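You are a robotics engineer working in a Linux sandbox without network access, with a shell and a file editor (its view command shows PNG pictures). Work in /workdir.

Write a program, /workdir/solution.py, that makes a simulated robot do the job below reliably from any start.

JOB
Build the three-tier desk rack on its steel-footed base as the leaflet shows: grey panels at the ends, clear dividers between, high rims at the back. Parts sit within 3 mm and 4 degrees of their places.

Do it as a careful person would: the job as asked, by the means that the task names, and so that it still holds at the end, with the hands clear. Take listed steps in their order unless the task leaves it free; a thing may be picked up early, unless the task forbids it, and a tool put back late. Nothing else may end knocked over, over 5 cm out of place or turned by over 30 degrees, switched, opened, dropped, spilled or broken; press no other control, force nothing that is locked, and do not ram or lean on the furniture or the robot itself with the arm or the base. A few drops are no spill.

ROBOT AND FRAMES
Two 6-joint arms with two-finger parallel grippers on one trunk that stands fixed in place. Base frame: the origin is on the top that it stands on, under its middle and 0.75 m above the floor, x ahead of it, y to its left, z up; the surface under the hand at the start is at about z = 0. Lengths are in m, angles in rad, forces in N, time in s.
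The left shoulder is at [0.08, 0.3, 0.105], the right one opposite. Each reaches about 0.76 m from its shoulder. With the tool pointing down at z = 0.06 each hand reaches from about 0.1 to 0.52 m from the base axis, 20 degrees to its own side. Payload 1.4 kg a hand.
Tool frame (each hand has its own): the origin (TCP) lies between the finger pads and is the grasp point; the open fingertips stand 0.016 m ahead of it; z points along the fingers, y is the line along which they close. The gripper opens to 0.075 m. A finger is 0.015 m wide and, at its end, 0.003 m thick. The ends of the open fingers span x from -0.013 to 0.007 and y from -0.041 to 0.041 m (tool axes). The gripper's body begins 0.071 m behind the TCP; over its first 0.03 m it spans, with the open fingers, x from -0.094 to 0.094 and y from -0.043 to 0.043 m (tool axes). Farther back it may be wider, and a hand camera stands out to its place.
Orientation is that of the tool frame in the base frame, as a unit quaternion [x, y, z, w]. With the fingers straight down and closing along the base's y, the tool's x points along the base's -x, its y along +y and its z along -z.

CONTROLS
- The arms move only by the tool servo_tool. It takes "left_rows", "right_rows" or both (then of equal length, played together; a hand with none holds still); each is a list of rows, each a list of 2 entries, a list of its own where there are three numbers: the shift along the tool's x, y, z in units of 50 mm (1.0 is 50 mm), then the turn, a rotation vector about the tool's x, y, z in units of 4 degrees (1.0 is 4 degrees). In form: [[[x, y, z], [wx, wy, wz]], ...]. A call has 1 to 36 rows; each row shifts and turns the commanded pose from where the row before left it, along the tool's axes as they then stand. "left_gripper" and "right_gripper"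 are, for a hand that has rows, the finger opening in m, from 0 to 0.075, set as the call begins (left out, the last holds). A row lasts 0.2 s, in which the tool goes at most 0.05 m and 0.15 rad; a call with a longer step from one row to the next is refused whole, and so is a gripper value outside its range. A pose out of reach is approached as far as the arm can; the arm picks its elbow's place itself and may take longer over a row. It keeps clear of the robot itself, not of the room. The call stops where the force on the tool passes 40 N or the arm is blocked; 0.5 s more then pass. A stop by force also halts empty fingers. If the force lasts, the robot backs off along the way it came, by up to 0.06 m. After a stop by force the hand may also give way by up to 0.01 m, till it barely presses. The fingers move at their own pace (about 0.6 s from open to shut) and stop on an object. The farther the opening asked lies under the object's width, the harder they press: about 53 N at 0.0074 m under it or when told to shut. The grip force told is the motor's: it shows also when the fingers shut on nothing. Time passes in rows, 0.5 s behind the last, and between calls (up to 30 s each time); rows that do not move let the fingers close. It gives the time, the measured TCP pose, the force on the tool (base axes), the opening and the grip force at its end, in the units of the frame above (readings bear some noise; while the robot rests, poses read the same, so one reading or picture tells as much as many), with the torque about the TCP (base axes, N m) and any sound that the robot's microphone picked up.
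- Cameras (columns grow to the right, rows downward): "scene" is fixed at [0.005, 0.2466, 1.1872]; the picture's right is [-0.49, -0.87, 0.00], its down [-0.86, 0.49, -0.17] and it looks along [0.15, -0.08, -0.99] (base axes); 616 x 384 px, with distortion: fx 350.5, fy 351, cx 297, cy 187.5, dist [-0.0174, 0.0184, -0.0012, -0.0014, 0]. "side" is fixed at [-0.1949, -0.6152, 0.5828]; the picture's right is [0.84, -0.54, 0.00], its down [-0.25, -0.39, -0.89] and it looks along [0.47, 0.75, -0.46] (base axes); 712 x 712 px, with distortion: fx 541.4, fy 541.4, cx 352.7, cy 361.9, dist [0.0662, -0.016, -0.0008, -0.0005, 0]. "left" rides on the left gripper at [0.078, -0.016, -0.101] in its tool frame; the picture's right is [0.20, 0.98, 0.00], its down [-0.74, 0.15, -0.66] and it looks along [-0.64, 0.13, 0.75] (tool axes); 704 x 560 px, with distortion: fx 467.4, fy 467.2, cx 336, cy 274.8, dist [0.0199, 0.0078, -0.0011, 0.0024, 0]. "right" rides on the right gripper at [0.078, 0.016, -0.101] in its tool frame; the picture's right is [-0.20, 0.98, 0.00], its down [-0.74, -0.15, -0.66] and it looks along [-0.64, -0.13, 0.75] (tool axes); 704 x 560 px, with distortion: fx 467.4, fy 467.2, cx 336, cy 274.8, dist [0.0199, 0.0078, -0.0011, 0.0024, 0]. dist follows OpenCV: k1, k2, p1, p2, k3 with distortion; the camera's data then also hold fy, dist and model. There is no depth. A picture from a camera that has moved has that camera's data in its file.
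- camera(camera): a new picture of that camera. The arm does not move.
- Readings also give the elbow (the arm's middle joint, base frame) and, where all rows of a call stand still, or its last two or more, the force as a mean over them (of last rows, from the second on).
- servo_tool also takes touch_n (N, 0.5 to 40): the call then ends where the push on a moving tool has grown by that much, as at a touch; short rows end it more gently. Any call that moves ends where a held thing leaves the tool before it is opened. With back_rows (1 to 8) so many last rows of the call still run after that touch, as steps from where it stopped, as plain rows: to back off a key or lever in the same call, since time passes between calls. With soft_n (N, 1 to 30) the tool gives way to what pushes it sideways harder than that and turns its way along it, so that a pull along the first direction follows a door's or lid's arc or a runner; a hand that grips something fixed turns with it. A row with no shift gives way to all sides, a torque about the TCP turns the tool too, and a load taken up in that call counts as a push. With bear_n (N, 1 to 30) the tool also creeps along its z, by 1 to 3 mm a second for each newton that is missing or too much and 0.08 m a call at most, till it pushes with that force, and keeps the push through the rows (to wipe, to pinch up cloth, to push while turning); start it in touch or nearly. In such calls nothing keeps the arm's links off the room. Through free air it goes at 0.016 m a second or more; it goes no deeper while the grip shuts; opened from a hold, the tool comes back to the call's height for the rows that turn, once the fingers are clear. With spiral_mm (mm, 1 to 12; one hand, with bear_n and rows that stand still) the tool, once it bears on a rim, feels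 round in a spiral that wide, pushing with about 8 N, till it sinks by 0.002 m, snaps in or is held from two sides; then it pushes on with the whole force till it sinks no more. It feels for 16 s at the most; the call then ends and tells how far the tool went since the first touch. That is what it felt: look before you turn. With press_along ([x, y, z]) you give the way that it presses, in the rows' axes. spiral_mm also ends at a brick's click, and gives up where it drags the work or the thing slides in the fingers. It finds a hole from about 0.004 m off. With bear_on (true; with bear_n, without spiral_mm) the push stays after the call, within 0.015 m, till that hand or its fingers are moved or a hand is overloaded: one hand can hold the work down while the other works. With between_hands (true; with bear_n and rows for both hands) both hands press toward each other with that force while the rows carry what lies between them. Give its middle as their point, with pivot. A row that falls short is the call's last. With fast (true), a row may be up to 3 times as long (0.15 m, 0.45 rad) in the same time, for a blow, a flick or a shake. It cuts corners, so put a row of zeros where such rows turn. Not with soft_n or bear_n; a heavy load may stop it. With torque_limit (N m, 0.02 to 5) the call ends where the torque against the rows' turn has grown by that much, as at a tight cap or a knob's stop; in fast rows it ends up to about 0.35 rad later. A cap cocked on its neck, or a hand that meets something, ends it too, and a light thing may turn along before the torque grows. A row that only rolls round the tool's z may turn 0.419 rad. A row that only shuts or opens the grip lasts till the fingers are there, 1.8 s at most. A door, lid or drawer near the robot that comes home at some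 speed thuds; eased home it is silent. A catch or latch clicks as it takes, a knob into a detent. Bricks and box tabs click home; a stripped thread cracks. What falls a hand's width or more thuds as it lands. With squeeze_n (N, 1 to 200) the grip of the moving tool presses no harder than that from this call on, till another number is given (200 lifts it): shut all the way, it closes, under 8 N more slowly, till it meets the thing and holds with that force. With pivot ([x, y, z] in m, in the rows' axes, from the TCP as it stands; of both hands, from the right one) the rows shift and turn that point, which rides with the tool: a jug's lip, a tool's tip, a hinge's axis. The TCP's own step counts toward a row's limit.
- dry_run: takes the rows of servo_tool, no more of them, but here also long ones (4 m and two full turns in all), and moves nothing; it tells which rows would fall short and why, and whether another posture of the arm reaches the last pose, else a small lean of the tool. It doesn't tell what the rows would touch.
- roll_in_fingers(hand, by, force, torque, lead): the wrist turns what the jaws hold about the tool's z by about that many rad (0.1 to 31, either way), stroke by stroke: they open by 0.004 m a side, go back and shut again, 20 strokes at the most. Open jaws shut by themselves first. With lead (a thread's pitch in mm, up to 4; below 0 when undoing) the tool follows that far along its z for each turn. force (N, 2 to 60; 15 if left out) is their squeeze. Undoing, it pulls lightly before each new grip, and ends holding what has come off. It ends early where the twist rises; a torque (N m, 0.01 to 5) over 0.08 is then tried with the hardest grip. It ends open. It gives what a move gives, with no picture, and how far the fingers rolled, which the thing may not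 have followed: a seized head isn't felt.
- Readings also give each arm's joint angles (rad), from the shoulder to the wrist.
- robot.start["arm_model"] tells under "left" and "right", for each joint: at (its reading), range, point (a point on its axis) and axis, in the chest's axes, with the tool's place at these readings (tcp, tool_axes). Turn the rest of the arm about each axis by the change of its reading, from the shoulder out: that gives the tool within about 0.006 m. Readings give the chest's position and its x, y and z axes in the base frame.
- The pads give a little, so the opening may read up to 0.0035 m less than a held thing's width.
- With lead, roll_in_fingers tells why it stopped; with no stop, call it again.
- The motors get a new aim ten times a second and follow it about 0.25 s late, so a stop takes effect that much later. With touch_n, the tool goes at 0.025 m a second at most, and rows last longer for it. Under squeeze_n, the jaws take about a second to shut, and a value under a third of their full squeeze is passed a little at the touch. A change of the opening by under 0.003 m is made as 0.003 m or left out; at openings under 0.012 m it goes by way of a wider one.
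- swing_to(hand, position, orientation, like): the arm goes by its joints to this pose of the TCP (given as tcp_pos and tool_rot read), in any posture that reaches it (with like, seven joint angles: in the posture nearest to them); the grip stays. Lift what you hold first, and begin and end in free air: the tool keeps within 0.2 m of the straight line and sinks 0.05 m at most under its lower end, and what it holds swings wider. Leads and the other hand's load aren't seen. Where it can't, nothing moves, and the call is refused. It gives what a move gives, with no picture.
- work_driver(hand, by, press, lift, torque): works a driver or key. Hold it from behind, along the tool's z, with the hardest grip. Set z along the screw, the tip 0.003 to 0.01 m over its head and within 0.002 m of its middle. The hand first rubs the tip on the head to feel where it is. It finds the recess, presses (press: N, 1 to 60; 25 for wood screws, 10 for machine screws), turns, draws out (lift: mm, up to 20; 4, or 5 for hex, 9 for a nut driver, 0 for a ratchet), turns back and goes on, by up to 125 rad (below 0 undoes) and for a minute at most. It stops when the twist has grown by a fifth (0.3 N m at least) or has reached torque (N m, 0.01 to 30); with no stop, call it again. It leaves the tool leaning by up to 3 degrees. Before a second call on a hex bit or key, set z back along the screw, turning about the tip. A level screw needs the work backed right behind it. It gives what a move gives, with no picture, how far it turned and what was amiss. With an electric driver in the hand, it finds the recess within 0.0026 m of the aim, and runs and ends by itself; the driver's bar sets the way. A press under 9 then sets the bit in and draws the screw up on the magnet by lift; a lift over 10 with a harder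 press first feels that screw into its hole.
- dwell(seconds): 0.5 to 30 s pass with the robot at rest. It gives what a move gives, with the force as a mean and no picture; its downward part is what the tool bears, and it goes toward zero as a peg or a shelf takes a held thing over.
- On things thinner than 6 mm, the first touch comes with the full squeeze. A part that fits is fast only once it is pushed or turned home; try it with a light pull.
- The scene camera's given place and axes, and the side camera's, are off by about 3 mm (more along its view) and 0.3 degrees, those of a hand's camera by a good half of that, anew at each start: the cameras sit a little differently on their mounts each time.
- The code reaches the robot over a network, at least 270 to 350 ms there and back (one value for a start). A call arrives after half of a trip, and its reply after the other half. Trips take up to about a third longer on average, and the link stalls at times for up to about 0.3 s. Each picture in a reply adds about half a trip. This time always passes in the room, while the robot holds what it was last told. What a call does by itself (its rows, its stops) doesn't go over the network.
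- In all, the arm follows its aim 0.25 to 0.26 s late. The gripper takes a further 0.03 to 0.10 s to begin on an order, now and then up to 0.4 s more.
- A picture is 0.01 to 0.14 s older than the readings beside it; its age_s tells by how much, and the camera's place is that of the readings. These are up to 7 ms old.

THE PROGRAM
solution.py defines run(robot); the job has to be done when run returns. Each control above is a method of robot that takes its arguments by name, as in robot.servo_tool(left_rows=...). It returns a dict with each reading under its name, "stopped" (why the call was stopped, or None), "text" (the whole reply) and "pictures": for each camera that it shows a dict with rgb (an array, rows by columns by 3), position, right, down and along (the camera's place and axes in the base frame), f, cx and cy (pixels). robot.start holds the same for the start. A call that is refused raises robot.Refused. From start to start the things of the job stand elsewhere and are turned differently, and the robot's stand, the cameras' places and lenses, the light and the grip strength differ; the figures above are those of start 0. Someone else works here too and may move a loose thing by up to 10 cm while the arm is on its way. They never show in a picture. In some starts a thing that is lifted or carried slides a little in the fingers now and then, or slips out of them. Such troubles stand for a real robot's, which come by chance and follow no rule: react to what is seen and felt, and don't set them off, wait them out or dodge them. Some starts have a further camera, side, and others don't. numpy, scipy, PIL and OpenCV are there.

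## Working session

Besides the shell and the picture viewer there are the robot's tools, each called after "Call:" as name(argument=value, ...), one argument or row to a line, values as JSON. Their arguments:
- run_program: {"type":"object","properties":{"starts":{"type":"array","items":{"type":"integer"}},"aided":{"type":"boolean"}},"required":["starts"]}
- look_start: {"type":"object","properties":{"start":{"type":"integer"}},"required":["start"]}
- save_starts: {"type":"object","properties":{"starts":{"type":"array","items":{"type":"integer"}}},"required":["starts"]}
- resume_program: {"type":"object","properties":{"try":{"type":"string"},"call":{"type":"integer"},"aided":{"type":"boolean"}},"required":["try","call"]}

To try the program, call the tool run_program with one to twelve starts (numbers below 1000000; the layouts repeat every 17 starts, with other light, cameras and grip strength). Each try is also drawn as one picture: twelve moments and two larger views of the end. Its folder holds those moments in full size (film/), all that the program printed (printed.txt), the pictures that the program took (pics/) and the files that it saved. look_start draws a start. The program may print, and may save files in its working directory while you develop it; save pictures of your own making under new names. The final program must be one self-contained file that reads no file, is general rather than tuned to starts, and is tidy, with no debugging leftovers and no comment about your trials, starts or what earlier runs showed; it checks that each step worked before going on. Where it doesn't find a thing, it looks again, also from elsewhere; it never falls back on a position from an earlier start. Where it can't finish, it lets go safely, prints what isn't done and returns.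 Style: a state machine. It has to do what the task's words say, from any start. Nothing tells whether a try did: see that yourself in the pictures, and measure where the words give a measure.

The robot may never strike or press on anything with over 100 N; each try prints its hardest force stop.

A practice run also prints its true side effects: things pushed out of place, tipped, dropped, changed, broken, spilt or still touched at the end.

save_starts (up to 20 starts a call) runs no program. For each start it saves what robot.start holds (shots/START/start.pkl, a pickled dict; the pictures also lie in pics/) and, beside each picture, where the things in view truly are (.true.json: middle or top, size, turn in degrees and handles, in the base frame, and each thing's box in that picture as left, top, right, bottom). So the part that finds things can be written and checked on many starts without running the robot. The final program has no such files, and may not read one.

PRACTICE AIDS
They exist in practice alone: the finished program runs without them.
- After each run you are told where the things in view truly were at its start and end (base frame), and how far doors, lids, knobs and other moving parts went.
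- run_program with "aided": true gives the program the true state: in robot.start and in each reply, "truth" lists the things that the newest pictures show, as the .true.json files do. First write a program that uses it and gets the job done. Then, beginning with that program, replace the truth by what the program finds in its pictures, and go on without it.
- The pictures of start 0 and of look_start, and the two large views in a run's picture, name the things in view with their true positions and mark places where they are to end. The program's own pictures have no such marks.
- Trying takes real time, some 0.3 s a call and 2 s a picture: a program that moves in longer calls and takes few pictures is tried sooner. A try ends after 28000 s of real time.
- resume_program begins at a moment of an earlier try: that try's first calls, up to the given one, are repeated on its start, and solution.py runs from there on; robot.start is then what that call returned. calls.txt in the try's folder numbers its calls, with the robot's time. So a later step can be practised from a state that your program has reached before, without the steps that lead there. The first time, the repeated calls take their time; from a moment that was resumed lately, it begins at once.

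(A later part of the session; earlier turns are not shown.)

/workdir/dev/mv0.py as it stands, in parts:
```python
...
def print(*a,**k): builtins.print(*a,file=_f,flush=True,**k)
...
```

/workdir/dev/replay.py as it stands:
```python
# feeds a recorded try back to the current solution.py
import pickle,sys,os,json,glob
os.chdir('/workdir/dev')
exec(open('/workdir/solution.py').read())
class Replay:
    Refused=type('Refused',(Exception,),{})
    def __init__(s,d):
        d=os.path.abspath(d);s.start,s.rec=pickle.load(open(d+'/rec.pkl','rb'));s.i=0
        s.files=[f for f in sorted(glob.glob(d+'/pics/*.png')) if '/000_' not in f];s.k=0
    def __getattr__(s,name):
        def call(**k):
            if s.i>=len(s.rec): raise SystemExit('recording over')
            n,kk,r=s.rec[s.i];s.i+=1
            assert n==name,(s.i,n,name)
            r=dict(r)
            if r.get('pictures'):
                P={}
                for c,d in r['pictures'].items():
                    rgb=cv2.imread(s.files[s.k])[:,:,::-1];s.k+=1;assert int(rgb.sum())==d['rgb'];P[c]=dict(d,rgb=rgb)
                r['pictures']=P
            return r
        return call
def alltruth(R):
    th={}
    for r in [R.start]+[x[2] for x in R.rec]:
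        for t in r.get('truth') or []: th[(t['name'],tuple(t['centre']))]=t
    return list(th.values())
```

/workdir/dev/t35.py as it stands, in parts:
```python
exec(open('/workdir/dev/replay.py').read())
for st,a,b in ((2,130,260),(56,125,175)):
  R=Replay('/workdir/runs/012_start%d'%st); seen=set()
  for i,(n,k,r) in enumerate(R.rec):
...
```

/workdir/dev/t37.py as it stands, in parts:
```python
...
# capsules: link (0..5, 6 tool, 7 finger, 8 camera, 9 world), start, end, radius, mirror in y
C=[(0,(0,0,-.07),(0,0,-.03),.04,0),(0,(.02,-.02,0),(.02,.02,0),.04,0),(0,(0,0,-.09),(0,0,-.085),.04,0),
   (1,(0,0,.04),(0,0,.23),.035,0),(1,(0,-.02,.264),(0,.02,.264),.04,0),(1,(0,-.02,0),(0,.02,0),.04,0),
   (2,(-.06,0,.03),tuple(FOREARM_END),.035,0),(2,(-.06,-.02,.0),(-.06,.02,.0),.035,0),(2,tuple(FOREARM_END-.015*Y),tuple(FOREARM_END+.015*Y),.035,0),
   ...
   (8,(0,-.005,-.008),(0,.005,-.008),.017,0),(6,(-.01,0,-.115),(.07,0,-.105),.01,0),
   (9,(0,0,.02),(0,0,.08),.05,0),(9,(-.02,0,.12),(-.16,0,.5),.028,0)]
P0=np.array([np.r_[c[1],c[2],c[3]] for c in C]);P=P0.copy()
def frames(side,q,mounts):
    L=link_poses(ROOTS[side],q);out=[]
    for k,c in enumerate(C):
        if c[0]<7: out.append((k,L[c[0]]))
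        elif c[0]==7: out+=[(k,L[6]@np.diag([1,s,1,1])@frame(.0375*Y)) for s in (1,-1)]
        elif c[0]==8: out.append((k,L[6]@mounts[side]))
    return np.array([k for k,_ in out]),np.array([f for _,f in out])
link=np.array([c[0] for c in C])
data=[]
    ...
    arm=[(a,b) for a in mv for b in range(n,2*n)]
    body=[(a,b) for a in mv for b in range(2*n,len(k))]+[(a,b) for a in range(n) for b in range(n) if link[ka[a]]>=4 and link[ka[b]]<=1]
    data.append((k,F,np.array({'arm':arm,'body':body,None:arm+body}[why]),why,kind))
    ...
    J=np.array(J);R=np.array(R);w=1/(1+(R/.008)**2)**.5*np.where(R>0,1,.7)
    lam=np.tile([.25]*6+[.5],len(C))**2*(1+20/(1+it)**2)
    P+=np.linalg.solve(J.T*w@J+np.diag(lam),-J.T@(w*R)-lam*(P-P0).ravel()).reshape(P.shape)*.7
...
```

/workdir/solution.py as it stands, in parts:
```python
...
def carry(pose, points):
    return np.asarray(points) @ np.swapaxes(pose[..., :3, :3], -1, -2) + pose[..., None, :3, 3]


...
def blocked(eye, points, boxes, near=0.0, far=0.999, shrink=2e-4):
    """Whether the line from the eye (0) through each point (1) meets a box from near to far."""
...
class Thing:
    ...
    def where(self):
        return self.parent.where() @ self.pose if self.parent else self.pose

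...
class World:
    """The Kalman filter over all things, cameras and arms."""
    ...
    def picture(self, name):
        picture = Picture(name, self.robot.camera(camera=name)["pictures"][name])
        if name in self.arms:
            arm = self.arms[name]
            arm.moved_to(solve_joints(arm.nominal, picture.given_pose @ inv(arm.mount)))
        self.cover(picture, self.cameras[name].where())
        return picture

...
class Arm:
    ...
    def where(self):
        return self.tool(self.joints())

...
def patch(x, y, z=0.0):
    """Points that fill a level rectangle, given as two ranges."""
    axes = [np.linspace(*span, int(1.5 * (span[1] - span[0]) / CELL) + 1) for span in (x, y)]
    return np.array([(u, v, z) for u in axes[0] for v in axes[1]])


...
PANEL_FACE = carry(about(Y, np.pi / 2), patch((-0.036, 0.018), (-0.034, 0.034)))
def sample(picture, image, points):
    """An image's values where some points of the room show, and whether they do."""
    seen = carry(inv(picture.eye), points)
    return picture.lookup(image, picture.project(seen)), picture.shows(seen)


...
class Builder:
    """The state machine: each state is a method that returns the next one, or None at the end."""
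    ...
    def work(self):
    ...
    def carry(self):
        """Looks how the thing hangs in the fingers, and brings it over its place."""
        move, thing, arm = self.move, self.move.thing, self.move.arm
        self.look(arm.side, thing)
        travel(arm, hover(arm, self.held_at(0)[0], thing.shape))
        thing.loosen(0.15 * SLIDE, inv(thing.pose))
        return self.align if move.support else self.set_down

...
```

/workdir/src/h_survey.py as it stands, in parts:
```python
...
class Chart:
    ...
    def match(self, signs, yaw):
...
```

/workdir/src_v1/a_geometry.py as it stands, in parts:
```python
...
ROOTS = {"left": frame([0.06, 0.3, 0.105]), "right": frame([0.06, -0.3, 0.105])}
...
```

```bash
cd /workdir; python - <<'E'
s=open('dev/t37.py').read()
s=s.replace("body=[(a,b) for a in mv for b in range(2*n,len(k))]+[(a,b) for a in range(n) for b in range(n) if link[ka[a]]>=4 and link[ka[b]]<=1]",
"body=[(a,b) for a in mv for b in range(n,len(k)) if b>=2*n or link[k[b]]==0]+[(a,b) for a in range(n) for b in range(n) if link[ka[a]]>=4 and link[ka[b]]<=1 or link[ka[a]]>=6 and link[ka[b]]==2]")
s=s.replace("lam=np.tile([.25]*6+[.5],len(C))**2","lam=np.array([[.3]*6+[.4] if c[0] in (0,1,2,3,4,9) else [.8]*6+[3] for c in C]).ravel()**2")
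s=s.replace("(1,(0,-.02,.264),(0,.02,.264),.04,0)","(1,(0,-.03,.264),(0,.03,.264),.04,0)")
s=s.replace("(0,(0,0,-.09),(0,0,-.085),.04,0)","(0,(0,0,-.09),(0,0,-.085),.04,0),(0,(.03,-.03,-.03),(.03,.03,-.03),.03,0)")
s=s.replace("(9,(-.02,0,.12),(-.16,0,.5),.028,0)","(9,(-.02,0,.12),(-.16,0,.5),.028,0),(9,(-.15,0,.52),(-.12,0,.55),.03,0)")
s+='''
o=np.argsort(-abs(R))[:25]
print([(lab[i][0],lab[i][1],lab[i][2],round(R[i]*1000)) for i in o])
'''
open('dev/t37.py','w').write(s)
E
python dev/t37.py | sed 's/np.int64//g'
```

```text
0 1795 [-27.6 -21.4 -15.8  -3.3   8.3  23.3  35.3]
6 1637 [-21.7 -13.6  -7.3  -1.5   4.9  15.2  25.5]
12 1585 [-19.4 -11.9  -6.3  -1.4   4.2  12.9  18.3]
18 1583 [-19.1 -10.9  -6.   -1.3   3.9  10.7  18. ]
24 1580 [-19.9 -10.5  -6.2  -1.3   3.6  10.3  18. ]
0 0 [  8.  -3. -64.  -0.   0. -30.  38.] 8 [-5. -3.  9. 11.]
1 0 [ 8. -6. 27. 25.  3. -4. 44.] 208 [-8. -1.  4. 11.]
2 0 [   1.   -5. -113.   -9.   -2.  -84.   26.] 9 [-10.  -1.   9.  10.]
3 0 [ 79. -66. -49.  72.  69. -47.   7.] 130 [-9. -1.  7. 15.]
4 1 [  0.   5.  35.  -0.  -4. 230.  38.] 258 [-7. -2.  6. 14.]
5 1 [ -9. -13. 259.  -9.  27. 265.  55.] 34 [-10.  -1.  13.  17.]
6 1 [ -7. -10.  -1. -16.  16.  16.  48.] 55 [-6. -2.  6.  8.]
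7 2 [-77.   2.  33. -42.  -2. 229.  38.] 85 [-9. -1. 10. 18.]
8 2 [-60. -20.   0. -60.  20.   0.  35.] 0 
9 2 [-63.   1. 251. -69.  -0. 237.  51.] 144 [-5. -1.  5. 11.]
10 3 [  0.  -1. -56.  75.   2. -71.  36.] 195 [-9. -1.  7. 14.]
11 3 [  0. -15.   0.   0.  15.   0.  30.] 0 
12 4 [ -2.   0.   6.   2.   0. -23.  31.] 82 [-7. -0.  6.  7.]
13 5 [ -3.  -1. -50.   0.   1. -61.  28.] 28 [-9. -4. -0.  0.]
14 6 [-17. -24. -86. -14.  25. -85.  10.] 25 [-8. -4.  0.  3.]
15 6 [-73. -30. -91. -71.  23. -87.  10.] 42 [-7. -3.  2.  5.]
16 6 [-49. -19. -94. -40.  19. -93.  16.] 29 [-9. -3. -0.  1.]
17 7 [  2.   2.  14. -19.   6.  -9.   1.] 531 [-7. -1.  7. 17.]
18 7 [  2.  12. -33.   1.  22. -57.   4.] 230 [-7. -1.  6. 18.]
19 7 [-39.  11. -30. -93.  19. -60.   4.] 391 [-7. -1.  6. 15.]
20 8 [  3.  -6. -14.   0.  -3. -13.  12.] 379 [-8. -3.  3. 18.]
21 6 [ -10.    1. -117.   58.    4. -101.    4.] 48 [-9. -3.  4. 11.]
22 9 [ 11.   7.  29. -14.   4.  72.  48.] 26 [-7. -1.  4.  6.]
23 9 [ -18.    0.  121. -155.   -1.  502.   27.] 186 [-7. -1.  4.  8.]
24 9 [-152.   -0.  522. -123.  -13.  555.   22.] 6 [-8. -1.  0.  0.]
[((12), (3), 'body', -20), ((10), (5), 'arm', -19), ((18), (7), 'arm', 18), ((20), (7), 'arm', 18), ((17), (5), 'arm', 17), ((18), (1), None, -16), ((19), (3), 'body', 15), ((17), (5), 'arm', 15), ((10), (4), 'arm', 14), ((19), (7), 'arm', 14), ((20), (19), None, -14), ((19), (3), 'body', 13), ((20), (3), 'body', -13), ((21), (23), 'body', -13), ((10), (4), 'arm', -13), ((13), (19), None, -13), ((14), (3), 'body', -13), ((20), (19), None, -13), ((18), (7), 'arm', 12), ((17), (20), None, -12), ((18), (5), 'arm', 12), ((19), (4), 'arm', 12), ((10), (7), 'arm', -12), ((20), (1), 'body', -11), ((9), (17), 'arm', 11)]
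```

```bash
cd /workdir; python - <<'E'
s=open('dev/t37.py').read()
s=s.replace("(0,(.03,-.03,-.03),(.03,.03,-.03),.03,0)","(10,(.0,-.075,-.075),(.0,.075,-.075),.035,0)")
s=s.replace("elif c[0]==8:","elif c[0]==10: out.append((k,ROOTS[side]))\n        elif c[0]==8:")
s=s.replace("link=np.array([c[0] for c in C])","link=np.array([c[0]%10 for c in C])")
s=s.replace("(0,1,2,3,4,9)","(0,1,2,3,4,9,10)")
open('dev/t37.py','w').write(s)
E
python dev/t37.py | sed 's/np.int64//g'
```

```text
0 1795 [-35.5 -21.2 -15.7  -3.1   7.9  16.2  31. ]
6 1643 [-21.8 -12.   -6.5  -1.2   4.2  10.4  17.5]
12 1587 [-20.9 -11.   -5.9  -1.    3.9   9.5  18.4]
18 1583 [-21.  -10.8  -5.8  -1.    3.9   9.5  19.6]
24 1583 [-19.4 -10.7  -5.6  -0.9   3.7   9.4  19.3]
0 0 [ -5.  -5. -66.   7.   1. -33.  43.] 9 [-2.  0.  1.  2.]
1 0 [18. -0. -3. 14.  6. -5. 52.] 187 [-6. -1.  4. 10.]
2 0 [ -1.   6. -81.  -0.   1. -83.  35.] 5 [-11.  -7.  -1.   0.]
3 10 [ 15. -87. -60.  14.  90. -63.  27.] 116 [-7. -1.  6.  6.]
4 1 [  3.   0.  30. -12.  -0. 229.  41.] 302 [-7. -1.  5. 14.]
5 1 [-14.  -5. 232. -13.  18. 271.  61.] 54 [-7. -1. 11. 16.]
6 1 [ -3. -19.  -4.  -4.  22.  -2.  38.] 32 [-6. -1.  3.  4.]
7 2 [-79.   2.  35. -40.   1. 223.  37.] 76 [-9. -1.  9. 19.]
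8 2 [-60. -20.   0. -60.  20.   0.  35.] 0 
9 2 [-62.   1. 251. -69.  -0. 235.  51.] 154 [-6. -0.  5.  9.]
10 3 [  2.  -2. -55.  75.   2. -71.  36.] 185 [-9. -1.  8. 14.]
11 3 [  0. -15.   0.   0.  15.   0.  30.] 0 
12 4 [ -4.   1.   2.   5.   0. -28.  31.] 89 [-7. -0.  6.  8.]
13 5 [ -4.  -1. -46.  -0.   3. -61.  29.] 24 [-11.  -4.  -1.   0.]
14 6 [-16. -25. -87. -13.  29. -80.  10.] 25 [-9. -2.  0.  3.]
15 6 [-74. -26. -89. -69.  23. -88.  10.] 36 [-6. -2.  3.  4.]
16 6 [-39. -28. -93. -45.  22. -92.  16.] 31 [-10.  -2.   1.   4.]
17 7 [  1.   2.  12. -11.   5. -22.   3.] 572 [-7. -1.  6. 16.]
18 7 [  2.  10. -32.  -2.  22. -59.   4.] 207 [-5. -1.  5. 17.]
19 7 [-35.  12. -28. -93.  19. -59.   3.] 403 [-7. -1.  6. 13.]
20 8 [ -1.  -2. -11.  -1.  -0. -12.  12.] 379 [-7. -2.  5. 19.]
21 6 [ -10.    3. -115.   59.    3. -107.    4.] 40 [-9. -2.  1.  3.]
22 9 [ 12.   1.  29. -13.   4.  76.  45.] 23 [-7. -1.  3.  5.]
23 9 [ -16.   -2.  120. -153.   -0.  502.   26.] 186 [-7. -0.  4.  8.]
24 9 [-151.    0.  521. -128.   -7.  550.   23.] 5 [-2. -0.  1.  1.]
[((10), (5), 'arm', -19), ((20), (7), 'arm', 19), ((21), (3), 'body', -18), ((18), (7), 'arm', 17), ((17), (5), 'arm', 16), ((20), (19), None, -14), ((13), (19), None, -14), ((10), (4), 'arm', 14), ((19), (7), 'arm', 13), ((10), (4), 'arm', -13), ((17), (5), 'arm', 13), ((18), (4), 'arm', 13), ((15), (17), 'arm', -13), ((17), (16), None, -12), ((16), (17), None, -12), ((19), (4), 'arm', -12), ((18), (7), 'arm', 12), ((18), (1), None, -12), ((20), (3), 'body', -12), ((17), (5), 'arm', 12), ((10), (7), 'arm', -11), ((20), (19), None, -11), ((17), (2), None, -11), ((13), (19), None, -11), ((20), (19), None, -11)]
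```

```bash
cd /workdir; for s in 2 43 51 52 54 55 56 59 63 65; do echo "--- $s"; awk '/^#### move/{m=$3" "$4} /^== /{st=$2} /-> off/&&st=="check"{print m, $0}' runs/012_start$s/log.txt | sed 's/-> off//; s/in hand//; s/  */ /g' | cut -c1-150; done | head -120
```

```text
--- 2
base by [ -1.5 -1.1 -0.0 | 0.06 -0.05 -0.53] doubt true ([0.333, 0.247, 0.029], 155.0, 0, 'est', [0.331, 0.248, 0.029])
clear divider [ -0.0 -0.9 0.3 | -0.10 -0.13 -0.17] doubt [0.6 1.4 1.1] true ([0.5, -0.6, -0.4], 'yaw', 0.0, 'tilt', 0)
grey panel [ 0.3 -1.8 -0.2 | 0.24 -0.00 0.64] doubt [1.1 1.6 0.8] true ([0.5, 0.7, -0.4], 'yaw', 0.0, 'tilt', 0)
grey panel [ 0.6 -0.9 -0.1 | 0.08 -0.02 0.53] doubt [0.8 0.7 0.6] true ([0.5, 0.7, -0.4], 'yaw', 0.0, 'tilt', 0)
grey panel [ 0.7 0.2 0.5 | 0.23 0.02 0.19] doubt [0.9 1.5 0.9] true ([-0.0, 0.6, -0.4], 'yaw', 0.0, 'tilt', 0)
grey panel [ 0.7 0.9 0.1 | 0.21 0.08 0.21] doubt [0.7 0.7 0.6] true ([-0.0, 0.6, -0.4], 'yaw', 0.0, 'tilt', 0)
shelf by [ 18.4 4.6 1.4 | -0.27 -0.03 0.18] doubt [0.9 1. 1. ] true ([-0.9, -0.4, 0.0], 'yaw', 0.0, 'tilt', 0)
shelf by [ 18.5 4.6 1.0 | -0.21 0.06 0.24] doubt [0.7 0.8 0.7] true ([-0.9, -0.4, 0.0], 'yaw', 0.0, 'tilt', 0)
shelf by [ 4.3 2.6 1.3 | 0.06 -0.09 0.18] doubt [1.6 1.8 1.1] true ([-0.9, -0.4, 0.0], 'yaw', 0.0, 'tilt', 0)
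shelf by [ 4.5 2.4 1.0 | -0.01 -0.05 0.16] doubt [0.8 1.1 0.7] true ([-0.9, -0.4, 0.0], 'yaw', 0.0, 'tilt', 0)
--- 43
base by [ -0.9 3.6 -0.0 | -0.03 -0.02 0.25] doubt true ([0.248, -0.032, 0.029], -26.0, 0, 'est', [0.246, -0.028, 0.029])
grey panel [ -0.4 -0.9 1.4 | 0.01 -0.11 -0.12] doubt [0.7 1.5 1.2] true ([-0.1, 0.6, -0.4], 'yaw', 0.0, 'tilt', 0)
clear divider [ -0.0 -1.1 0.5 | -0.39 0.07 -0.01] doubt [0.7 1.4 1.3] true ([0.4, 0.4, -0.4], 'yaw', 0.0, 'tilt', 0)
grey panel [ 0.1 -1.4 1.3 | -0.22 0.17 0.05] doubt [0.7 1.4 1.3] true ([0.5, 0.8, -0.4], 'yaw', 0.0, 'tilt', 0)
shelf by [ -1.8 -0.2 0.6 | -0.03 0.02 0.03] doubt [0.9 1. 1.2] true ([-0.0, 0.0, 0.0], 'yaw', 0.0, 'tilt', 0)
shelf by [ -0.8 -0.2 0.4 | 0.06 -0.06 -0.06] doubt [0.5 0.7 0.7] true ([-0.0, 0.0, 0.0], 'yaw', 0.0, 'tilt', 0)
grey panel [ -0.0 -0.3 0.3 | -0.05 -0.08 0.05] doubt [0.7 1.5 1. ] true ([-1.0, 0.1, -0.4], 'yaw', 0.0, 'tilt', 0)
grey panel [ 0.2 -1.1 0.7 | 0.05 0.35 0.22] doubt [0.7 1.5 1.1] true ([0.5, 0.8, -0.4], 'yaw', 0.0, 'tilt', 0)
clear divider [ 0.3 -1.1 0.5 | -0.21 0.09 0.05] doubt [0.7 1.5 1. ] true ([0.4, 0.4, -0.4], 'yaw', 0.0, 'tilt', 0)
shelf by [ -0.6 -1.5 0.0 | -0.02 0.01 -0.03] doubt true ([0.249, 0.251, 0.025], -74.0, 0, 'est', [0.247, 0.256, 0.025])
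shelf by [ 2.9 -0.8 -0.3 | -0.58 -0.30 0.36] doubt [1. 1. 1.1] true ([-0.0, 0.0, -0.0], 'yaw', 0.0, 'tilt', 0)
shelf by [ -0.1 -0.2 0.1 | 0.10 -0.03 0.03] doubt [0.6 1.1 0.9] true ([-0.0, 0.0, -0.0], 'yaw', 0.0, 'tilt', 0)
--- 51
base by [ -2.5 2.1 -0.0 | 0.00 0.01 0.16] doubt true ([0.293, 0.171, 0.029], 173.0, 0, 'est', [0.291, 0.175, 0.029])
grey panel [ -0.0 -0.2 0.7 | 0.49 0.13 0.06] doubt [0.7 1.5 1. ] true ([0.5, -0.1, -0.4], 'yaw', 0.0, 'tilt', 0)
grey panel [ 0.6 0.7 -0.7 | 0.42 -0.26 0.36] doubt [0.7 1.5 1.1] true ([0.4, 0.9, -0.4], 'yaw', 0.0, 'tilt', 0)
clear divider [ -0.1 -0.7 0.2 | 0.04 -0.09 -0.03] doubt [0.7 1.5 1.2] true ([-0.0, -0.4, -0.4], 'yaw', 0.0, 'tilt', 0)
shelf by [ 1.7 0.1 1.7 | 0.29 0.03 0.01] doubt [0.8 0.9 1. ] true ([0.1, -1.0, -0.0], 'yaw', 0.0, 'tilt', 0)
grey panel [ 0.3 -0.9 0.3 | -0.04 -0.16 0.19] doubt [0.7 1.5 0.9] true ([-0.5, -0.2, -0.4], 'yaw', 0.0, 'tilt', 0)
grey panel [ -6.0 -12.7 3.0 | 2.70 -0.38 0.76] doubt [1.9 1.7 1.7] true ([-0.5, 0.1, -0.4], 'yaw', 0.0, 'tilt', 0)
grey panel [ -2.6 -8.7 2.1 | 0.61 0.25 -1.47] doubt [2.3 2. 1.5] true ([-0.5, 0.1, -0.4], 'yaw', 0.0, 'tilt', 0)
clear divider [ -0.0 -1.1 -0.2 | 0.57 0.23 0.27] doubt [1. 1.6 1. ] true ([0.1, -0.6, -0.4], 'yaw', 0.0, 'tilt', 0)
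clear divider [ -0.0 -0.4 -0.1 | 0.63 0.22 0.32] doubt [0.9 0.7 0.7] true ([0.1, -0.6, -0.4], 'yaw', 0.0, 'tilt', 0)
shelf by [ -1.3 1.1 -0.2 | -0.03 -0.02 0.31] doubt true ([0.49, 0.416, 0.025], 114.0, 0, 'est', [0.489, 0.419, 0.024])
shelf by [ -1.6 -0.3 1.0 | 0.54 -0.38 -0.23] doubt [1.7 2.3 2.5] true ([0.0, -0.0, -0.0], 'yaw', 0.0, 'tilt', 0)
--- 52
base by [ 1.4 2.2 -0.1 | 0.01 -0.08 0.27] doubt true ([0.24, 0.056, 0.029], 146.0, 0, 'est', [0.241, 0.06, 0.028])
--- 54
base by [ -4.4 -0.6 0.0 | -0.00 -0.00 0.03] doubt true ([0.304, 0.191, 0.029], 142.0, 0, 'est', [0.308, 0.187, 0.029])
grey panel [ 0.1 0.3 -0.7 | 0.13 -0.26 0.09] doubt [0.7 1.5 1. ] true ([0.2, -0.3, -0.4], 'yaw', 0.0, 'tilt', 0)
clear divider [ 0.9 1.0 -0.3 | 0.17 0.21 0.06] doubt [1. 1.5 0.8] true ([0.2, 0.5, -0.4], 'yaw', 0.0, 'tilt', 0)
clear divider [ 0.4 0.4 -0.5 | -0.03 0.42 -0.01] doubt [0.9 0.6 0.5] true ([0.2, 0.5, -0.4], 'yaw', 0.0, 'tilt', 0)
grey panel [ 0.5 -0.4 0.2 | 0.20 0.33 0.18] doubt [1.3 1.5 0.8] true ([0.6, 1.0, -0.4], 'yaw', 0.0, 'tilt', 0)
grey panel [ 0.8 -0.1 0.1 | 0.30 0.34 0.17] doubt [1.1 0.7 0.6] true ([0.6, 1.0, -0.4], 'yaw', 0.0, 'tilt', 0)
shelf by [ 0.6 0.1 0.8 | 0.12 -0.07 -0.30] doubt [0.7 0.8 1. ] true ([-0.0, 0.0, 0.0], 'yaw', 0.0, 'tilt', 0)
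grey panel [ -0.5 0.1 0.6 | 0.06 -0.34 0.06] doubt [1.2 1.6 1.1] true ([-0.6, -1.0, -0.4], 'yaw', 0.0, 'tilt', 0)
grey panel [ -0.6 1.1 0.8 | -0.01 -0.04 0.10] doubt [1. 0.7 0.7] true ([-0.6, -1.0, -0.4], 'yaw', 0.0, 'tilt', 0)
--- 55
base by [ 3.6 -0.2 -0.0 | -0.02 0.01 0.14] doubt true ([0.224, 0.06, 0.029], -41.0, 0, 'est', [0.22, 0.058, 0.029])
grey panel [ -0.6 -0.8 0.5 | -0.06 -0.35 0.10] doubt [0.7 1.4 1.2] true ([-0.3, 0.5, -0.4], 'yaw', 0.0, 'tilt', 0)
--- 56
base by [ -0.2 1.9 -0.0 | 0.04 -0.04 -0.13] doubt true ([0.243, 0.037, 0.029], 133.0, 0, 'est', [0.242, 0.038, 0.029])
grey panel [ -0.2 -0.6 0.4 | 0.15 -0.25 0.00] doubt [0.7 1.5 1.2] true ([-0.6, -0.6, -0.4], 'yaw', 0.0, 'tilt', 0)
grey panel [ 0.2 -0.7 0.5 | 0.08 0.17 0.10] doubt [0.7 1.5 1.2] true ([0.6, 0.6, -0.4], 'yaw', 0.0, 'tilt', 0)
clear divider [ 0.0 -0.3 0.1 | 0.24 -0.24 0.08] doubt [0.7 1.5 1.2] true ([0.6, -0.1, -0.4], 'yaw', 0.0, 'tilt', 0)
shelf by [ 0.4 0.3 1.0 | 0.03 0.03 -0.26] doubt [0.7 0.8 1. ] true ([-0.0, 0.0, 0.0], 'yaw', 0.0, 'tilt', 0)
clear divider [ 0.2 -0.6 0.3 | -0.03 -0.29 0.29] doubt [0.7 1.5 1. ] true ([0.6, -0.1, -0.4], 'yaw', 0.0, 'tilt', 0)
grey panel [ 0.7 0.1 2.9 | 1.35 0.28 0.33] doubt [1.3 1.6 1.4] true ([0.6, 0.6, -0.4], 'yaw', 0.0, 'tilt', 0)
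grey panel [ 0.7 1.0 1.5 | 0.04 -0.04 0.38] doubt [1.5 1.3 1.4] true ([0.6, 0.6, -0.4], 'yaw', 0.0, 'tilt', 0)
grey panel [ -0.3 -1.2 0.9 | 0.16 0.16 -0.04] doubt [0.8 1.5 1.1] true ([-0.6, -0.6, -0.4], 'yaw', 0.0, 'tilt', 0)
shelf by [ -1.7 -1.0 -0.1 | -0.02 -0.01 0.11] doubt true ([0.464, 0.411, 0.025], 113.0, 0, 'est', [0.462, 0.414, 0.025])
shelf by [-21.0 0.4 -1.4 | 0.74 -0.02 0.10] doubt [1.3 1.4 1.4] true ([0.7, 0.7, -0.0], 'yaw', 0.0, 'tilt', 0)
shelf by [-21.1 0.3 -1.4 | 0.78 -0.03 0.08] doubt [1.3 1.2 1.2] true ([0.7, 0.7, -0.0], 'yaw', 0.0, 'tilt', 0)
shelf by [ 0.3 0.4 -0.5 | 0.25 0.55 0.15] doubt [1.1 1.1 1.3] true ([0.0, 0.0, -0.0], 'yaw', 0.0, 'tilt', 0)
shelf by [ -0.0 0.4 -0.5 | 0.20 0.68 0.03] doubt [1. 0.9 1.1] true ([0.0, 0.0, -0.0], 'yaw', 0.0, 'tilt', 0)
--- 59
base by [ 0.1 -2.5 -0.0 | -0.03 0.04 -0.70] doubt true ([0.21, 0.067, 0.029], -22.0, 0, 'est', [0.204, 0.067, 0.029])
grey panel [ -0.4 -0.5 0.3 | -0.59 -0.22 0.25] doubt [0.8 1.4 1.3] true ([0.0, 1.7, -0.4], 'yaw', 1.0, 'tilt', 0)
clear divider [ -0.0 -3.1 1.3 | 1.85 -0.22 0.47] doubt [0.7 1.5 1.2] true ([0.7, -0.3, -0.4], 'yaw', 0.0, 'tilt', 0)
clear divider [ -0.7 -0.5 4.2 | 0.18 1.06 0.22] doubt [1.3 0.7 1. ] true ([0.7, -0.3, -0.4], 'yaw', 0.0, 'tilt', 0)
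clear divider [ -0.0 -0.6 0.4 | 0.15 0.38 0.12] doubt [0.7 1.5 1.2] true ([0.7, -0.3, -0.4], 'yaw', 0.0, 'tilt', 0)
grey panel [ 0.0 -1.1 1.5 | -0.07 0.34 0.19] doubt [0.7 1.5 1.2] true ([0.5, -0.4, -0.4], 'yaw', 1.0, 'tilt', 0)
shelf by [ -1.0 1.2 -0.2 | 0.02 -0.06 -0.27] doubt [0.8 0.9 1.1] true ([-0.0, 0.0, 0.0], 'yaw', 0.0, 'tilt', 0)
shelf by [ -0.9 0.8 -0.2 | 0.09 -0.07 -0.29] doubt [0.5 0.7 0.7] true ([-0.0, 0.0, 0.0], 'yaw', 0.0, 'tilt', 0)
--- 63
base by [ 0.2 -0.7 -0.1 | 0.05 -0.04 0.40] doubt true ([0.283, 0.007, 0.029], 145.0, 0, 'est', [0.28, 0.005, 0.028])
grey panel [ 0.5 -0.0 0.1 | 0.21 0.18 0.27] doubt [0.7 1.5 1.2] true ([0.9, 0.2, -0.4], 'yaw', 0.0, 'tilt', 0)
grey panel [ 0.3 0.9 -0.9 | 0.08 0.02 0.01] doubt [0.7 1.5 1.1] true ([0.5, -0.5, -0.4], 'yaw', 0.0, 'tilt', 0)
clear divider [ 0.1 -0.7 0.5 | 0.22 0.11 0.12] doubt [0.7 1.5 1.2] true ([0.4, 0.0, -0.4], 'yaw', 0.0, 'tilt', 0)
shelf by [ 1.2 -0.1 1.5 | 0.22 0.00 -0.01] doubt [0.7 0.8 1. ] true ([-0.8, -0.6, 0.0], 'yaw', 0.0, 'tilt', 0)
grey panel [ 2.0 0.0 2.3 | 2.81 1.99 0.41] doubt [1.9 1.7 1.7] true ([0.1, -0.3, -0.4], 'yaw', 0.0, 'tilt', 0)
grey panel [ 0.2 1.4 0.3 | -0.86 0.99 0.31] doubt [1.7 1. 1.3] true ([0.1, -0.3, -0.4], 'yaw', 0.0, 'tilt', 0)
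grey panel [ -0.0 0.4 0.8 | 0.06 0.04 0.04] doubt [1. 1.7 1.3] true ([-0.9, -0.2, -0.4], 'yaw', 0.0, 'tilt', 0)
grey panel [ -0.3 0.0 0.8 | -0.06 0.07 0.03] doubt [0.9 0.8 0.7] true ([-0.9, -0.2, -0.4], 'yaw', 0.0, 'tilt', 0)
clear divider [ 0.3 0.5 0.1 | 0.03 -0.29 0.04] doubt [0.7 1.5 1.1] true ([-1.0, 0.3, -0.4], 'yaw', 0.0, 'tilt', 0)
shelf by [ -0.7 -0.1 0.9 | 0.02 0.04 0.08] doubt [1. 1.1 1.1] true ([-0.0, 0.0, -0.0], 'yaw', 0.0, 'tilt', 0)
shelf by [ -0.8 -0.4 1.3 | 0.18 0.06 0.13] doubt [0.8 0.8 0.9] true ([-0.0, 0.0, -0.0], 'yaw', 0.0, 'tilt', 0)
--- 65
base by [ 1.9 3.2 -0.3 | 0.00 -0.12 -0.61] doubt true ([0.422, -0.128, 0.029], 164.0, 0, 'est', [0.41, -0.147, 0.028])
grey panel [ -0.3 -0.2 2.0 | 0.76 -0.19 -0.16] doubt [1.2 1.7 1.4] true ([-0.6, 0.1, -0.4], 'yaw', 0.0, 'tilt', 0)
grey panel [ -0.6 -0.0 1.6 | 0.29 -0.07 -0.24] doubt [0.9 0.8 0.8] true ([-0.6, 0.1, -0.4], 'yaw', 0.0, 'tilt', 0)
clear divider [ 0.2 1.0 0.2 | -0.11 0.02 0.08] doubt [0.8 1.5 1.1] true ([-0.1, 1.0, -0.4], 'yaw', 0.0, 'tilt', 0)
clear divider [ -0.1 0.7 0.2 | -0.22 0.13 -0.00] doubt [0.7 0.6 0.7] true ([-0.1, 1.0, -0.4], 'yaw', 0.0, 'tilt', 0)
grey panel [ 0.4 0.5 -0.1 | -0.02 -0.03 -0.00] doubt [0.8 1.5 1.2] true ([0.4, 0.8, -0.4], 'yaw', 0.0, 'tilt', 0)
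shelf by [ 0.2 -0.3 0.7 | -0.12 0.19 0.19] doubt [0.8 0.9 1.1] true ([0.3, -1.0, -0.0], 'yaw', 0.0, 'tilt', 0)
shelf by [ 0.1 -0.3 0.5 | -0.08 0.07 0.19] doubt [0.7 0.7 0.7] true ([0.3, -1.0, -0.0], 'yaw', 0.0, 'tilt', 0)
```

```bash
cd /workdir; cp runs/012_start2/solution.py dev/sol012.py; cat > dev/t38.py <<'E'
# lightness of the panels' rims and faces in the recorded runs (replayed with the program that made them)
src=open('/workdir/dev/replay.py').read().replace('/workdir/solution.py','/workdir/dev/sol012.py');exec(src)
import builtins
def log(*a): pass
def draw(*a): pass
RIM=patch((-0.001,0.001),(-0.04,0.04),0.049)
def light(picture,thing,points,screens):
    points=carry(thing.where(),points); v,shown=sample(picture,picture.log.mean(2),points)
    for s in screens:
        back=inv(s.where()); shown&=~blocked((back@picture.eye)[:3,3],carry(back,points),s.shape.boxes,shrink=-0.0015)
    return np.median(v[shown]) if shown.sum()>3 else np.nan
_ex=Builder.examine;_pic=World.picture
def pic(self,name):
    self.last=_pic(self,name); return self.last
World.picture=pic
def ex(self,thing,afresh):
    r=_ex(self,thing,afresh)
    if thing is self.holder:
        p=self.world.last; o=np.argsort([x.where()[1,3] for x in self.panels])
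        for nm,pts in(('rim ',RIM),('face',PANEL_FACE)):
            v=np.array([light(p,x,pts,[y for y in self.world.things if y is not x]) for x in self.panels])[o]
            builtins.print(sys.argv[1],nm,(v-np.nanmedian(v)).round(2))
    return r
Builder.examine=ex
SURVEY_ONLY=True
try: Builder(Spy(Replay('/workdir/runs/012_start'+sys.argv[1]))).work()
except (SystemExit,AssertionError): pass
E
export OMP_NUM_THREADS=1 OPENBLAS_NUM_THREADS=1; echo 2 43 51 52 54 55 56 59 63 65 | tr ' ' '\n' | xargs -P2 -n1 python dev/t38.py 2>&1 | grep -a "rim\|face\|Error"
```

```text
2 rim  [-0.31  0.27 -0.07 -0.03  0.32  0.03]
2 face [-0.16  0.47 -0.42 -0.13  0.51  0.13]
2 rim  [-0.3   0.31 -0.07 -0.    0.25  0.  ]
2 face [-0.11  0.49  0.06 -0.16  0.48 -0.06]
43 rim  [ 0.02  0.3  -0.02 -0.18  0.26 -0.34]
43 face [-0.14  0.42 -0.33 -0.02  0.53  0.02]
52 rim  [ 0.2   0.18 -0.03 -0.05  0.03 -0.2 ]
52 face [-0.29  0.41 -0.42 -0.01  0.61  0.01]
51 rim  [-0.03  0.3   0.02 -0.02  0.35 -0.17]
51 face [-0.2   0.46 -0.35 -0.15  0.48  0.15]
51 rim  [-0.05  0.29  0.   -0.    0.3  -0.1 ]
51 face [-0.01  0.62 -0.18 -0.02  0.61  0.01]
54 rim  [ 0.04  0.41 -0.14 -0.09  0.45 -0.04]
54 face [-0.19  0.46 -0.27  0.08  0.6  -0.08]
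55 rim  [-0.01  0.34 -0.1  -0.09  0.37  0.01]
55 face [-0.17  0.44 -0.5  -0.24  0.48  0.17]
55 rim  [-0.21  0.15  0.11 -0.11  0.37 -0.13]
55 face [-0.01  0.72 -0.26 -0.04  0.68  0.01]
55 rim  [ 0.01  0.23 -0.14 -0.14  0.28 -0.01]
55 face [-0.06  0.54 -0.36 -0.13  0.53  0.06]
55 rim  [  nan  0.3  -0.15  0.    0.32 -0.12]
55 face [  nan  0.34 -0.45 -0.12  0.44  0.  ]
56 rim  [  nan  0.25 -0.04  0.    0.29 -0.01]
56 face [-0.17  0.49 -0.31 -0.08  0.51  0.08]
56 rim  [-0.08  0.34 -0.11  0.02  0.16 -0.02]
56 face [-0.13  0.47  0.13 -0.16  0.44 -0.15]
59 rim  [-0.08  0.29  0.02 -0.02  0.37 -0.09]
59 face [-0.31  0.34 -0.46 -0.2   0.48  0.2 ]
63 rim  [-0.15  0.32 -0.11  0.02  0.2  -0.02]
63 face [ 0.1   0.37 -0.1  -0.42  0.39 -0.19]
63 rim  [ 0.    0.35 -0.13 -0.03  0.34 -0.  ]
63 face [ 0.15  0.34 -0.15 -0.46  0.32 -0.23]
65 rim  [ 0.01  0.23 -0.01 -0.04  0.25 -0.23]
65 face [-0.22  0.37 -0.47 -0.16  0.22  0.16]
```

```bash
cd /workdir; cat > dev/t39.py <<'E'
import re,glob,sys
import numpy as np
for f in sorted(glob.glob('/workdir/runs/%s_start*/log.txt'%sys.argv[1])):
    prev=None;st=''
    for l in open(f):
        if l.startswith('=='): st=l.split()[1]
        m=re.match(r'\s+#(\d+) fit (\w+)\s+(.*?)\s+x(\d+) score ([-\d.]+) sup\s+(\d+)/\s*(\d+) d \[(.*)\|(.*)\]',l)
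        if not m: prev=None; continue
        key=m.group(1,2,3,4);sc,sup,ex=float(m[5]),int(m[6]),int(m[7]);d=np.array(m[8].split()+m[9].split(),float)
        if prev and prev[0]==key and sc>.45 and sup>20 and sc>prev[1]+.03 and (abs(d-prev[3])>[2,2,2,1.2,1.2,1.2]).any() and st not in('survey','identify'):
            print(f.split('/')[-2][9:],st,*key,'%.2f>%.2f'%(prev[1],sc),'%d>%d/%d'%(prev[2],sup,ex),d)
        prev=(key,sc,sup,d)
E
python dev/t39.py 012
```

```text
2 align 88 left shelf 1 0.79>0.86 389>300/342 [-0.7  0.5  0.1  0.  -0.  -0. ]
2 check 102 right shelf 1 0.54>0.58 314>390/661 [-0.1  -0.8  -0.2  -0.05  0.01  0.06]
2 align 182 left base 1 0.65>0.71 86>94/119 [ 2.5   1.4   0.1  -0.07  0.    0.5 ]
2 align 208 left base 4 0.56>0.68 113>131/183 [13.8   1.3  -0.1  -0.45 -0.08 -0.16]
2 check 227 left base 1 0.70>0.79 57>33/76 [-7.9  -3.7   0.   -0.02  0.   -0.36]
43 approach 74 right clear divider 1 0.37>0.58 64>102/158 [-2.9   1.9  -2.4  -2.58  3.49 -0.19]
43 seat 256 left shelf 1 0.46>0.68 422>631/876 [ 3.1  -0.7  -1.4  -0.19  2.31 -0.18]
51 align 83 right shelf 1 0.60>0.70 310>248/340 [-1.7  -0.4   2.9  -0.28  0.47 -0.01]
51 align 87 right shelf 1 0.52>0.70 235>60/82 [-0.9   0.2   0.5  -0.09 -0.01 -0.08]
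51 align 156 right grey panel 1 0.56>0.67 56>64/89 [ 0.8   0.1   0.4   1.24 -0.63 -1.11]
51 seat 202 right base 6 0.71>0.78 122>135/150 [-7.9  -7.9  -2.7   0.58 -0.1   0.74]
51 align 283 left shelf 1 0.63>0.76 38>45/56 [-0.6  -1.7   0.8  -3.4   1.23  0.45]
51 align 283 left shelf 1 0.76>0.86 45>663/768 [ 0.3   0.   -0.    0.06 -0.1   0.07]
51 align 285 right shelf 1 0.65>0.96 352>198/203 [ 1.4  -0.8   0.4  -0.02  0.25  0.03]
51 align 287 left shelf 1 0.74>0.79 68>74/80 [-0.7  -3.1   1.1  -4.78  2.02 -0.06]
51 align 287 left shelf 1 0.79>0.86 74>664/767 [-0.    0.   -0.    0.06 -0.03  0.03]
51 align 288 right shelf 1 0.42>0.63 292>354/627 [-0.1   2.8  -0.7   4.61 -1.9  -0.1 ]
51 align 288 right shelf 1 0.63>0.96 354>250/247 [ 0.1  -0.2  -1.3  -0.03 -0.19 -0.04]
51 seat 291 left shelf 1 0.75>0.85 81>653/767 [ 0.2  -0.1   0.1  -0.04 -0.22  0.02]
51 check 295 left shelf 1 0.62>0.72 19>24/24 [-0.6   0.1   0.7  -1.97  0.96  0.58]
51 check 295 left shelf 1 0.72>0.80 24>606/745 [-2.3  -2.7  -1.8   2.26 -1.32 -0.64]
52 recover 65 left grey panel 1 0.45>0.53 46>56/96 [ 0.2  -0.2  -0.5  -0.29  1.69  3.31]
52 recover 76 left grey panel 1 0.53>0.57 77>87/139 [ 0.4   1.1  -1.    0.31  2.11  5.07]
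52 approach 80 right grey panel 1 0.31>0.53 47>77/133 [-0.4  -2.9   3.1  -0.98 -2.4  -4.73]
52 recover 91 left grey panel 1 0.49>0.60 54>68/106 [ 0.    1.5  -1.4   0.46  2.11  3.13]
52 recover 103 left grey panel 1 0.69>0.75 73>81/99 [-0.8   0.5  -0.6   0.52  0.98  2.03]
54 align 63 right shelf 1 0.00>0.64 0>388/587 [-2.9   4.7  -0.4  -0.34  0.27 -0.14]
54 align 65 right shelf 1 0.00>0.60 0>341/564 [-2.2   0.4   2.1  -0.08  0.27  0.06]
54 seat 69 right shelf 1 0.00>0.55 0>292/524 [-1.4  -2.8   0.3  -0.01  0.07  0.22]
54 align 191 right grey panel 1 0.43>0.46 45>53/98 [-0.1  -1.5  -4.2  -3.55  0.04 -0.01]
55 align 89 right shelf 1 0.00>0.79 0>389/501 [-2.8  -2.5  -3.2   0.44  0.31 -0.11]
55 recover 113 left grey panel 1 0.49>0.56 53>60/101 [-0.2  -0.1   0.4  -0.44  2.08  3.11]
56 align 109 right clear divider 1 0.61>0.65 63>63/97 [ 0.   -1.6  -0.5  -2.64 -0.09 -0.03]
56 recover 144 left shelf 1 0.48>0.60 599>709/1182 [  0.9    0.8  -37.6    0.73   0.31  -1.73]
56 check 209 right base 7 0.49>0.53 64>66/132 [-4.4   8.1  -1.1   0.03  1.06  0.15]
56 align 316 left shelf 1 0.71>0.76 45>53/53 [-0.7  -2.2   1.2  -3.39  2.04 -0.28]
56 align 316 left shelf 1 0.76>0.85 53>695/809 [-0.    0.1   0.1   0.    0.05  0.01]
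56 align 321 left shelf 1 0.77>0.87 61>68/76 [-0.   -2.    0.2  -3.13  0.55  0.35]
56 seat 325 left shelf 1 0.72>0.86 63>73/80 [ 0.1  -2.   -0.1  -3.49  0.01  0.52]
56 seat 327 left shelf 1 0.26>0.68 260>395/812 [ 3.5   0.5   1.2   0.36 -4.29  0.07]
56 align 331 right shelf 1 0.61>0.69 323>299/470 [-1.6  -3.2   2.2   2.98 -0.81  0.73]
56 align 331 right shelf 1 0.57>0.70 275>299/394 [-5.9  -3.8   3.1  -1.43  0.13  0.81]
56 align 335 left base 8 0.47>0.65 80>97/123 [23.2   6.4  -0.7   0.66  0.07  0.09]
56 align 335 left shelf 1 0.69>0.78 36>32/49 [-2.3  -1.1   0.6   1.07  1.51 -0.8 ]
56 align 335 left shelf 1 0.39>0.55 276>299/527 [-4.4   1.6  -3.3   0.94 -0.95 -0.61]
56 align 336 right base 8 0.38>0.61 244>357/628 [-2.24e+01 -3.00e+00 -4.00e-01 -1.00e-02 -5.00e-01  1.90e-01]
56 align 340 left base 8 0.60>0.65 68>71/103 [16.1   3.9  -0.7   0.85 -0.03  0.15]
56 align 340 left shelf 1 0.75>0.79 44>46/55 [-1.1  -4.5   0.2  -3.16  0.72  0.03]
56 align 340 left shelf 1 0.46>0.68 300>405/611 [ 8.6   0.8  -1.7   0.93 -0.29 -0.49]
56 align 341 right base 8 0.47>0.54 326>333/661 [-15.7    8.7    2.1    0.86   0.22  -2.18]
56 align 341 right shelf 1 0.63>0.74 281>275/412 [ 1.1  -6.4  -0.8   3.08 -0.87  2.12]
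56 align 341 right shelf 1 0.63>0.71 290>304/421 [-6.4  -1.2   2.2  -0.85  0.36  0.43]
56 seat 344 left base 8 0.59>0.67 69>72/108 [16.9   4.5  -0.8   0.91  0.04  0.04]
56 align 365 left shelf 1 0.67>0.73 21>28/26 [-1.1  -0.3   1.4  -1.55  2.3   0.57]
56 align 365 left shelf 1 0.73>0.85 28>701/818 [ 0.    0.   -0.   -0.02 -0.    0.04]
56 align 367 right base 8 0.20>0.52 290>555/949 [-16.7    6.    -4.6    2.34  -2.11  -0.51]
56 align 367 right shelf 1 0.49>0.81 139>201/254 [ 0.8   0.5   5.6  -1.41  1.36  0.37]
56 align 371 left base 8 0.54>0.65 81>88/135 [20.4   9.9  -0.1   1.24  0.11  1.43]
56 align 372 right base 8 0.24>0.70 238>626/925 [-1.96e+01 -6.10e+00 -9.00e-01  1.00e-02 -2.30e-01 -8.60e-01]
56 align 374 left shelf 1 0.65>0.85 63>72/78 [ 0.   -0.6  -0.3  -3.31 -0.74 -0.2 ]
56 align 378 left base 8 0.57>0.62 100>95/90 [1.39e+01 5.70e+00 2.00e-01 1.00e-02 2.00e-01 2.50e-01]
56 align 378 left shelf 1 0.72>0.87 53>66/70 [-0.5  -2.6   0.4  -2.16  1.29 -0.56]
56 align 379 right base 8 0.34>0.63 360>577/834 [-11.     0.3    0.7    1.91  -1.25   0.55]
56 align 381 left shelf 1 0.59>0.83 60>75/80 [-0.3   0.8  -0.   -2.65 -0.74 -0.52]
56 align 382 right shelf 1 0.73>0.84 223>235/266 [-2.2  -1.9   1.3  -1.41  0.89  0.59]
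56 seat 385 left shelf 1 0.62>0.84 65>78/58 [ 0.1   0.4  -0.4  -3.12 -0.31 -0.51]
56 align 391 right shelf 1 0.36>0.67 528>562/906 [ 0.8   4.2  -5.1   4.61 -1.42  1.13]
56 align 391 right shelf 1 0.67>0.72 562>326/421 [-1.9  -1.   -1.4  -0.31 -0.2  -0.21]
56 align 393 left base 8 0.61>0.65 67>69/91 [ 6.7   4.5   0.7   1.16  0.33 -0.3 ]
59 align 84 right shelf 1 0.00>0.50 0>177/330 [ 3.    0.6   3.9   0.34 -0.41 -0.16]
59 align 86 right shelf 1 0.00>0.48 0>117/252 [ 2.1   2.6   3.5   0.25 -0.32  0.07]
59 approach 97 right clear divider 1 0.44>0.49 61>66/130 [ 1.   -3.5  -1.4   1.88 -1.52  0.47]
63 align 63 right shelf 1 0.00>0.83 0>710/845 [-5.3  -1.5   8.3  -0.14  0.82 -0.21]
63 align 67 right grey panel 1 0.52>0.56 55>57/101 [-0.1  -0.6  -0.5  -2.4   0.13  0.08]
63 align 71 right shelf 1 0.00>0.84 0>713/843 [ 0.3   2.1   3.1   0.25  0.14 -0.13]
63 align 83 left grey panel 1 0.59>0.72 108>127/186 [ -0.1    0.3  -14.     0.61   0.13  -0.24]
63 align 114 right grey panel 1 0.49>0.75 56>73/96 [-0.1  -3.1  -1.1  -5.56 -0.12 -0.04]
63 align 188 left shelf 1 0.58>0.71 175>204/317 [-2.6   0.9   0.2   1.36 -0.07  0.19]
63 align 207 left grey panel 1 0.64>0.68 133>145/196 [-0.4   0.6   1.2  -0.58 -1.72 -1.24]
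63 seat 211 right grey panel 1 0.55>0.67 46>52/71 [-1.   -0.5   0.8   2.09  1.2   0.89]
63 carry 227 right grey panel 1 0.64>0.69 64>68/97 [-0.2  -1.9  -1.4  -4.77 -0.2   0.32]
63 align 296 left shelf 1 0.29>0.82 268>688/802 [-1.    0.2  -5.9   0.43  0.34 -0.14]
63 align 298 right shelf 1 0.69>0.91 313>181/190 [ 2.2   1.1   0.6   0.02 -0.34  0.05]
63 align 301 right shelf 1 0.68>0.87 312>273/303 [ 1.7   0.2   0.1   0.03 -0.23  0.14]
63 seat 310 left shelf 1 0.57>0.81 542>687/825 [ 2.7  -0.7   1.2  -0.85 -3.12  0.01]
65 align 78 right grey panel 1 0.56>0.63 53>61/87 [-0.1  -1.8  -1.6  -4.24 -0.25 -0.  ]
65 align 80 left base 1 0.31>0.58 245>473/701 [ 8.   -1.9  -4.8   0.01 -1.36 -0.79]
65 check 116 right base 2 0.58>0.62 58>58/93 [-0.7   4.9  -0.5  -0.01 -0.16  0.52]
65 align 129 right clear divider 1 0.61>0.65 57>59/85 [-0.   -1.2  -1.1  -3.58 -0.23  0.02]
```

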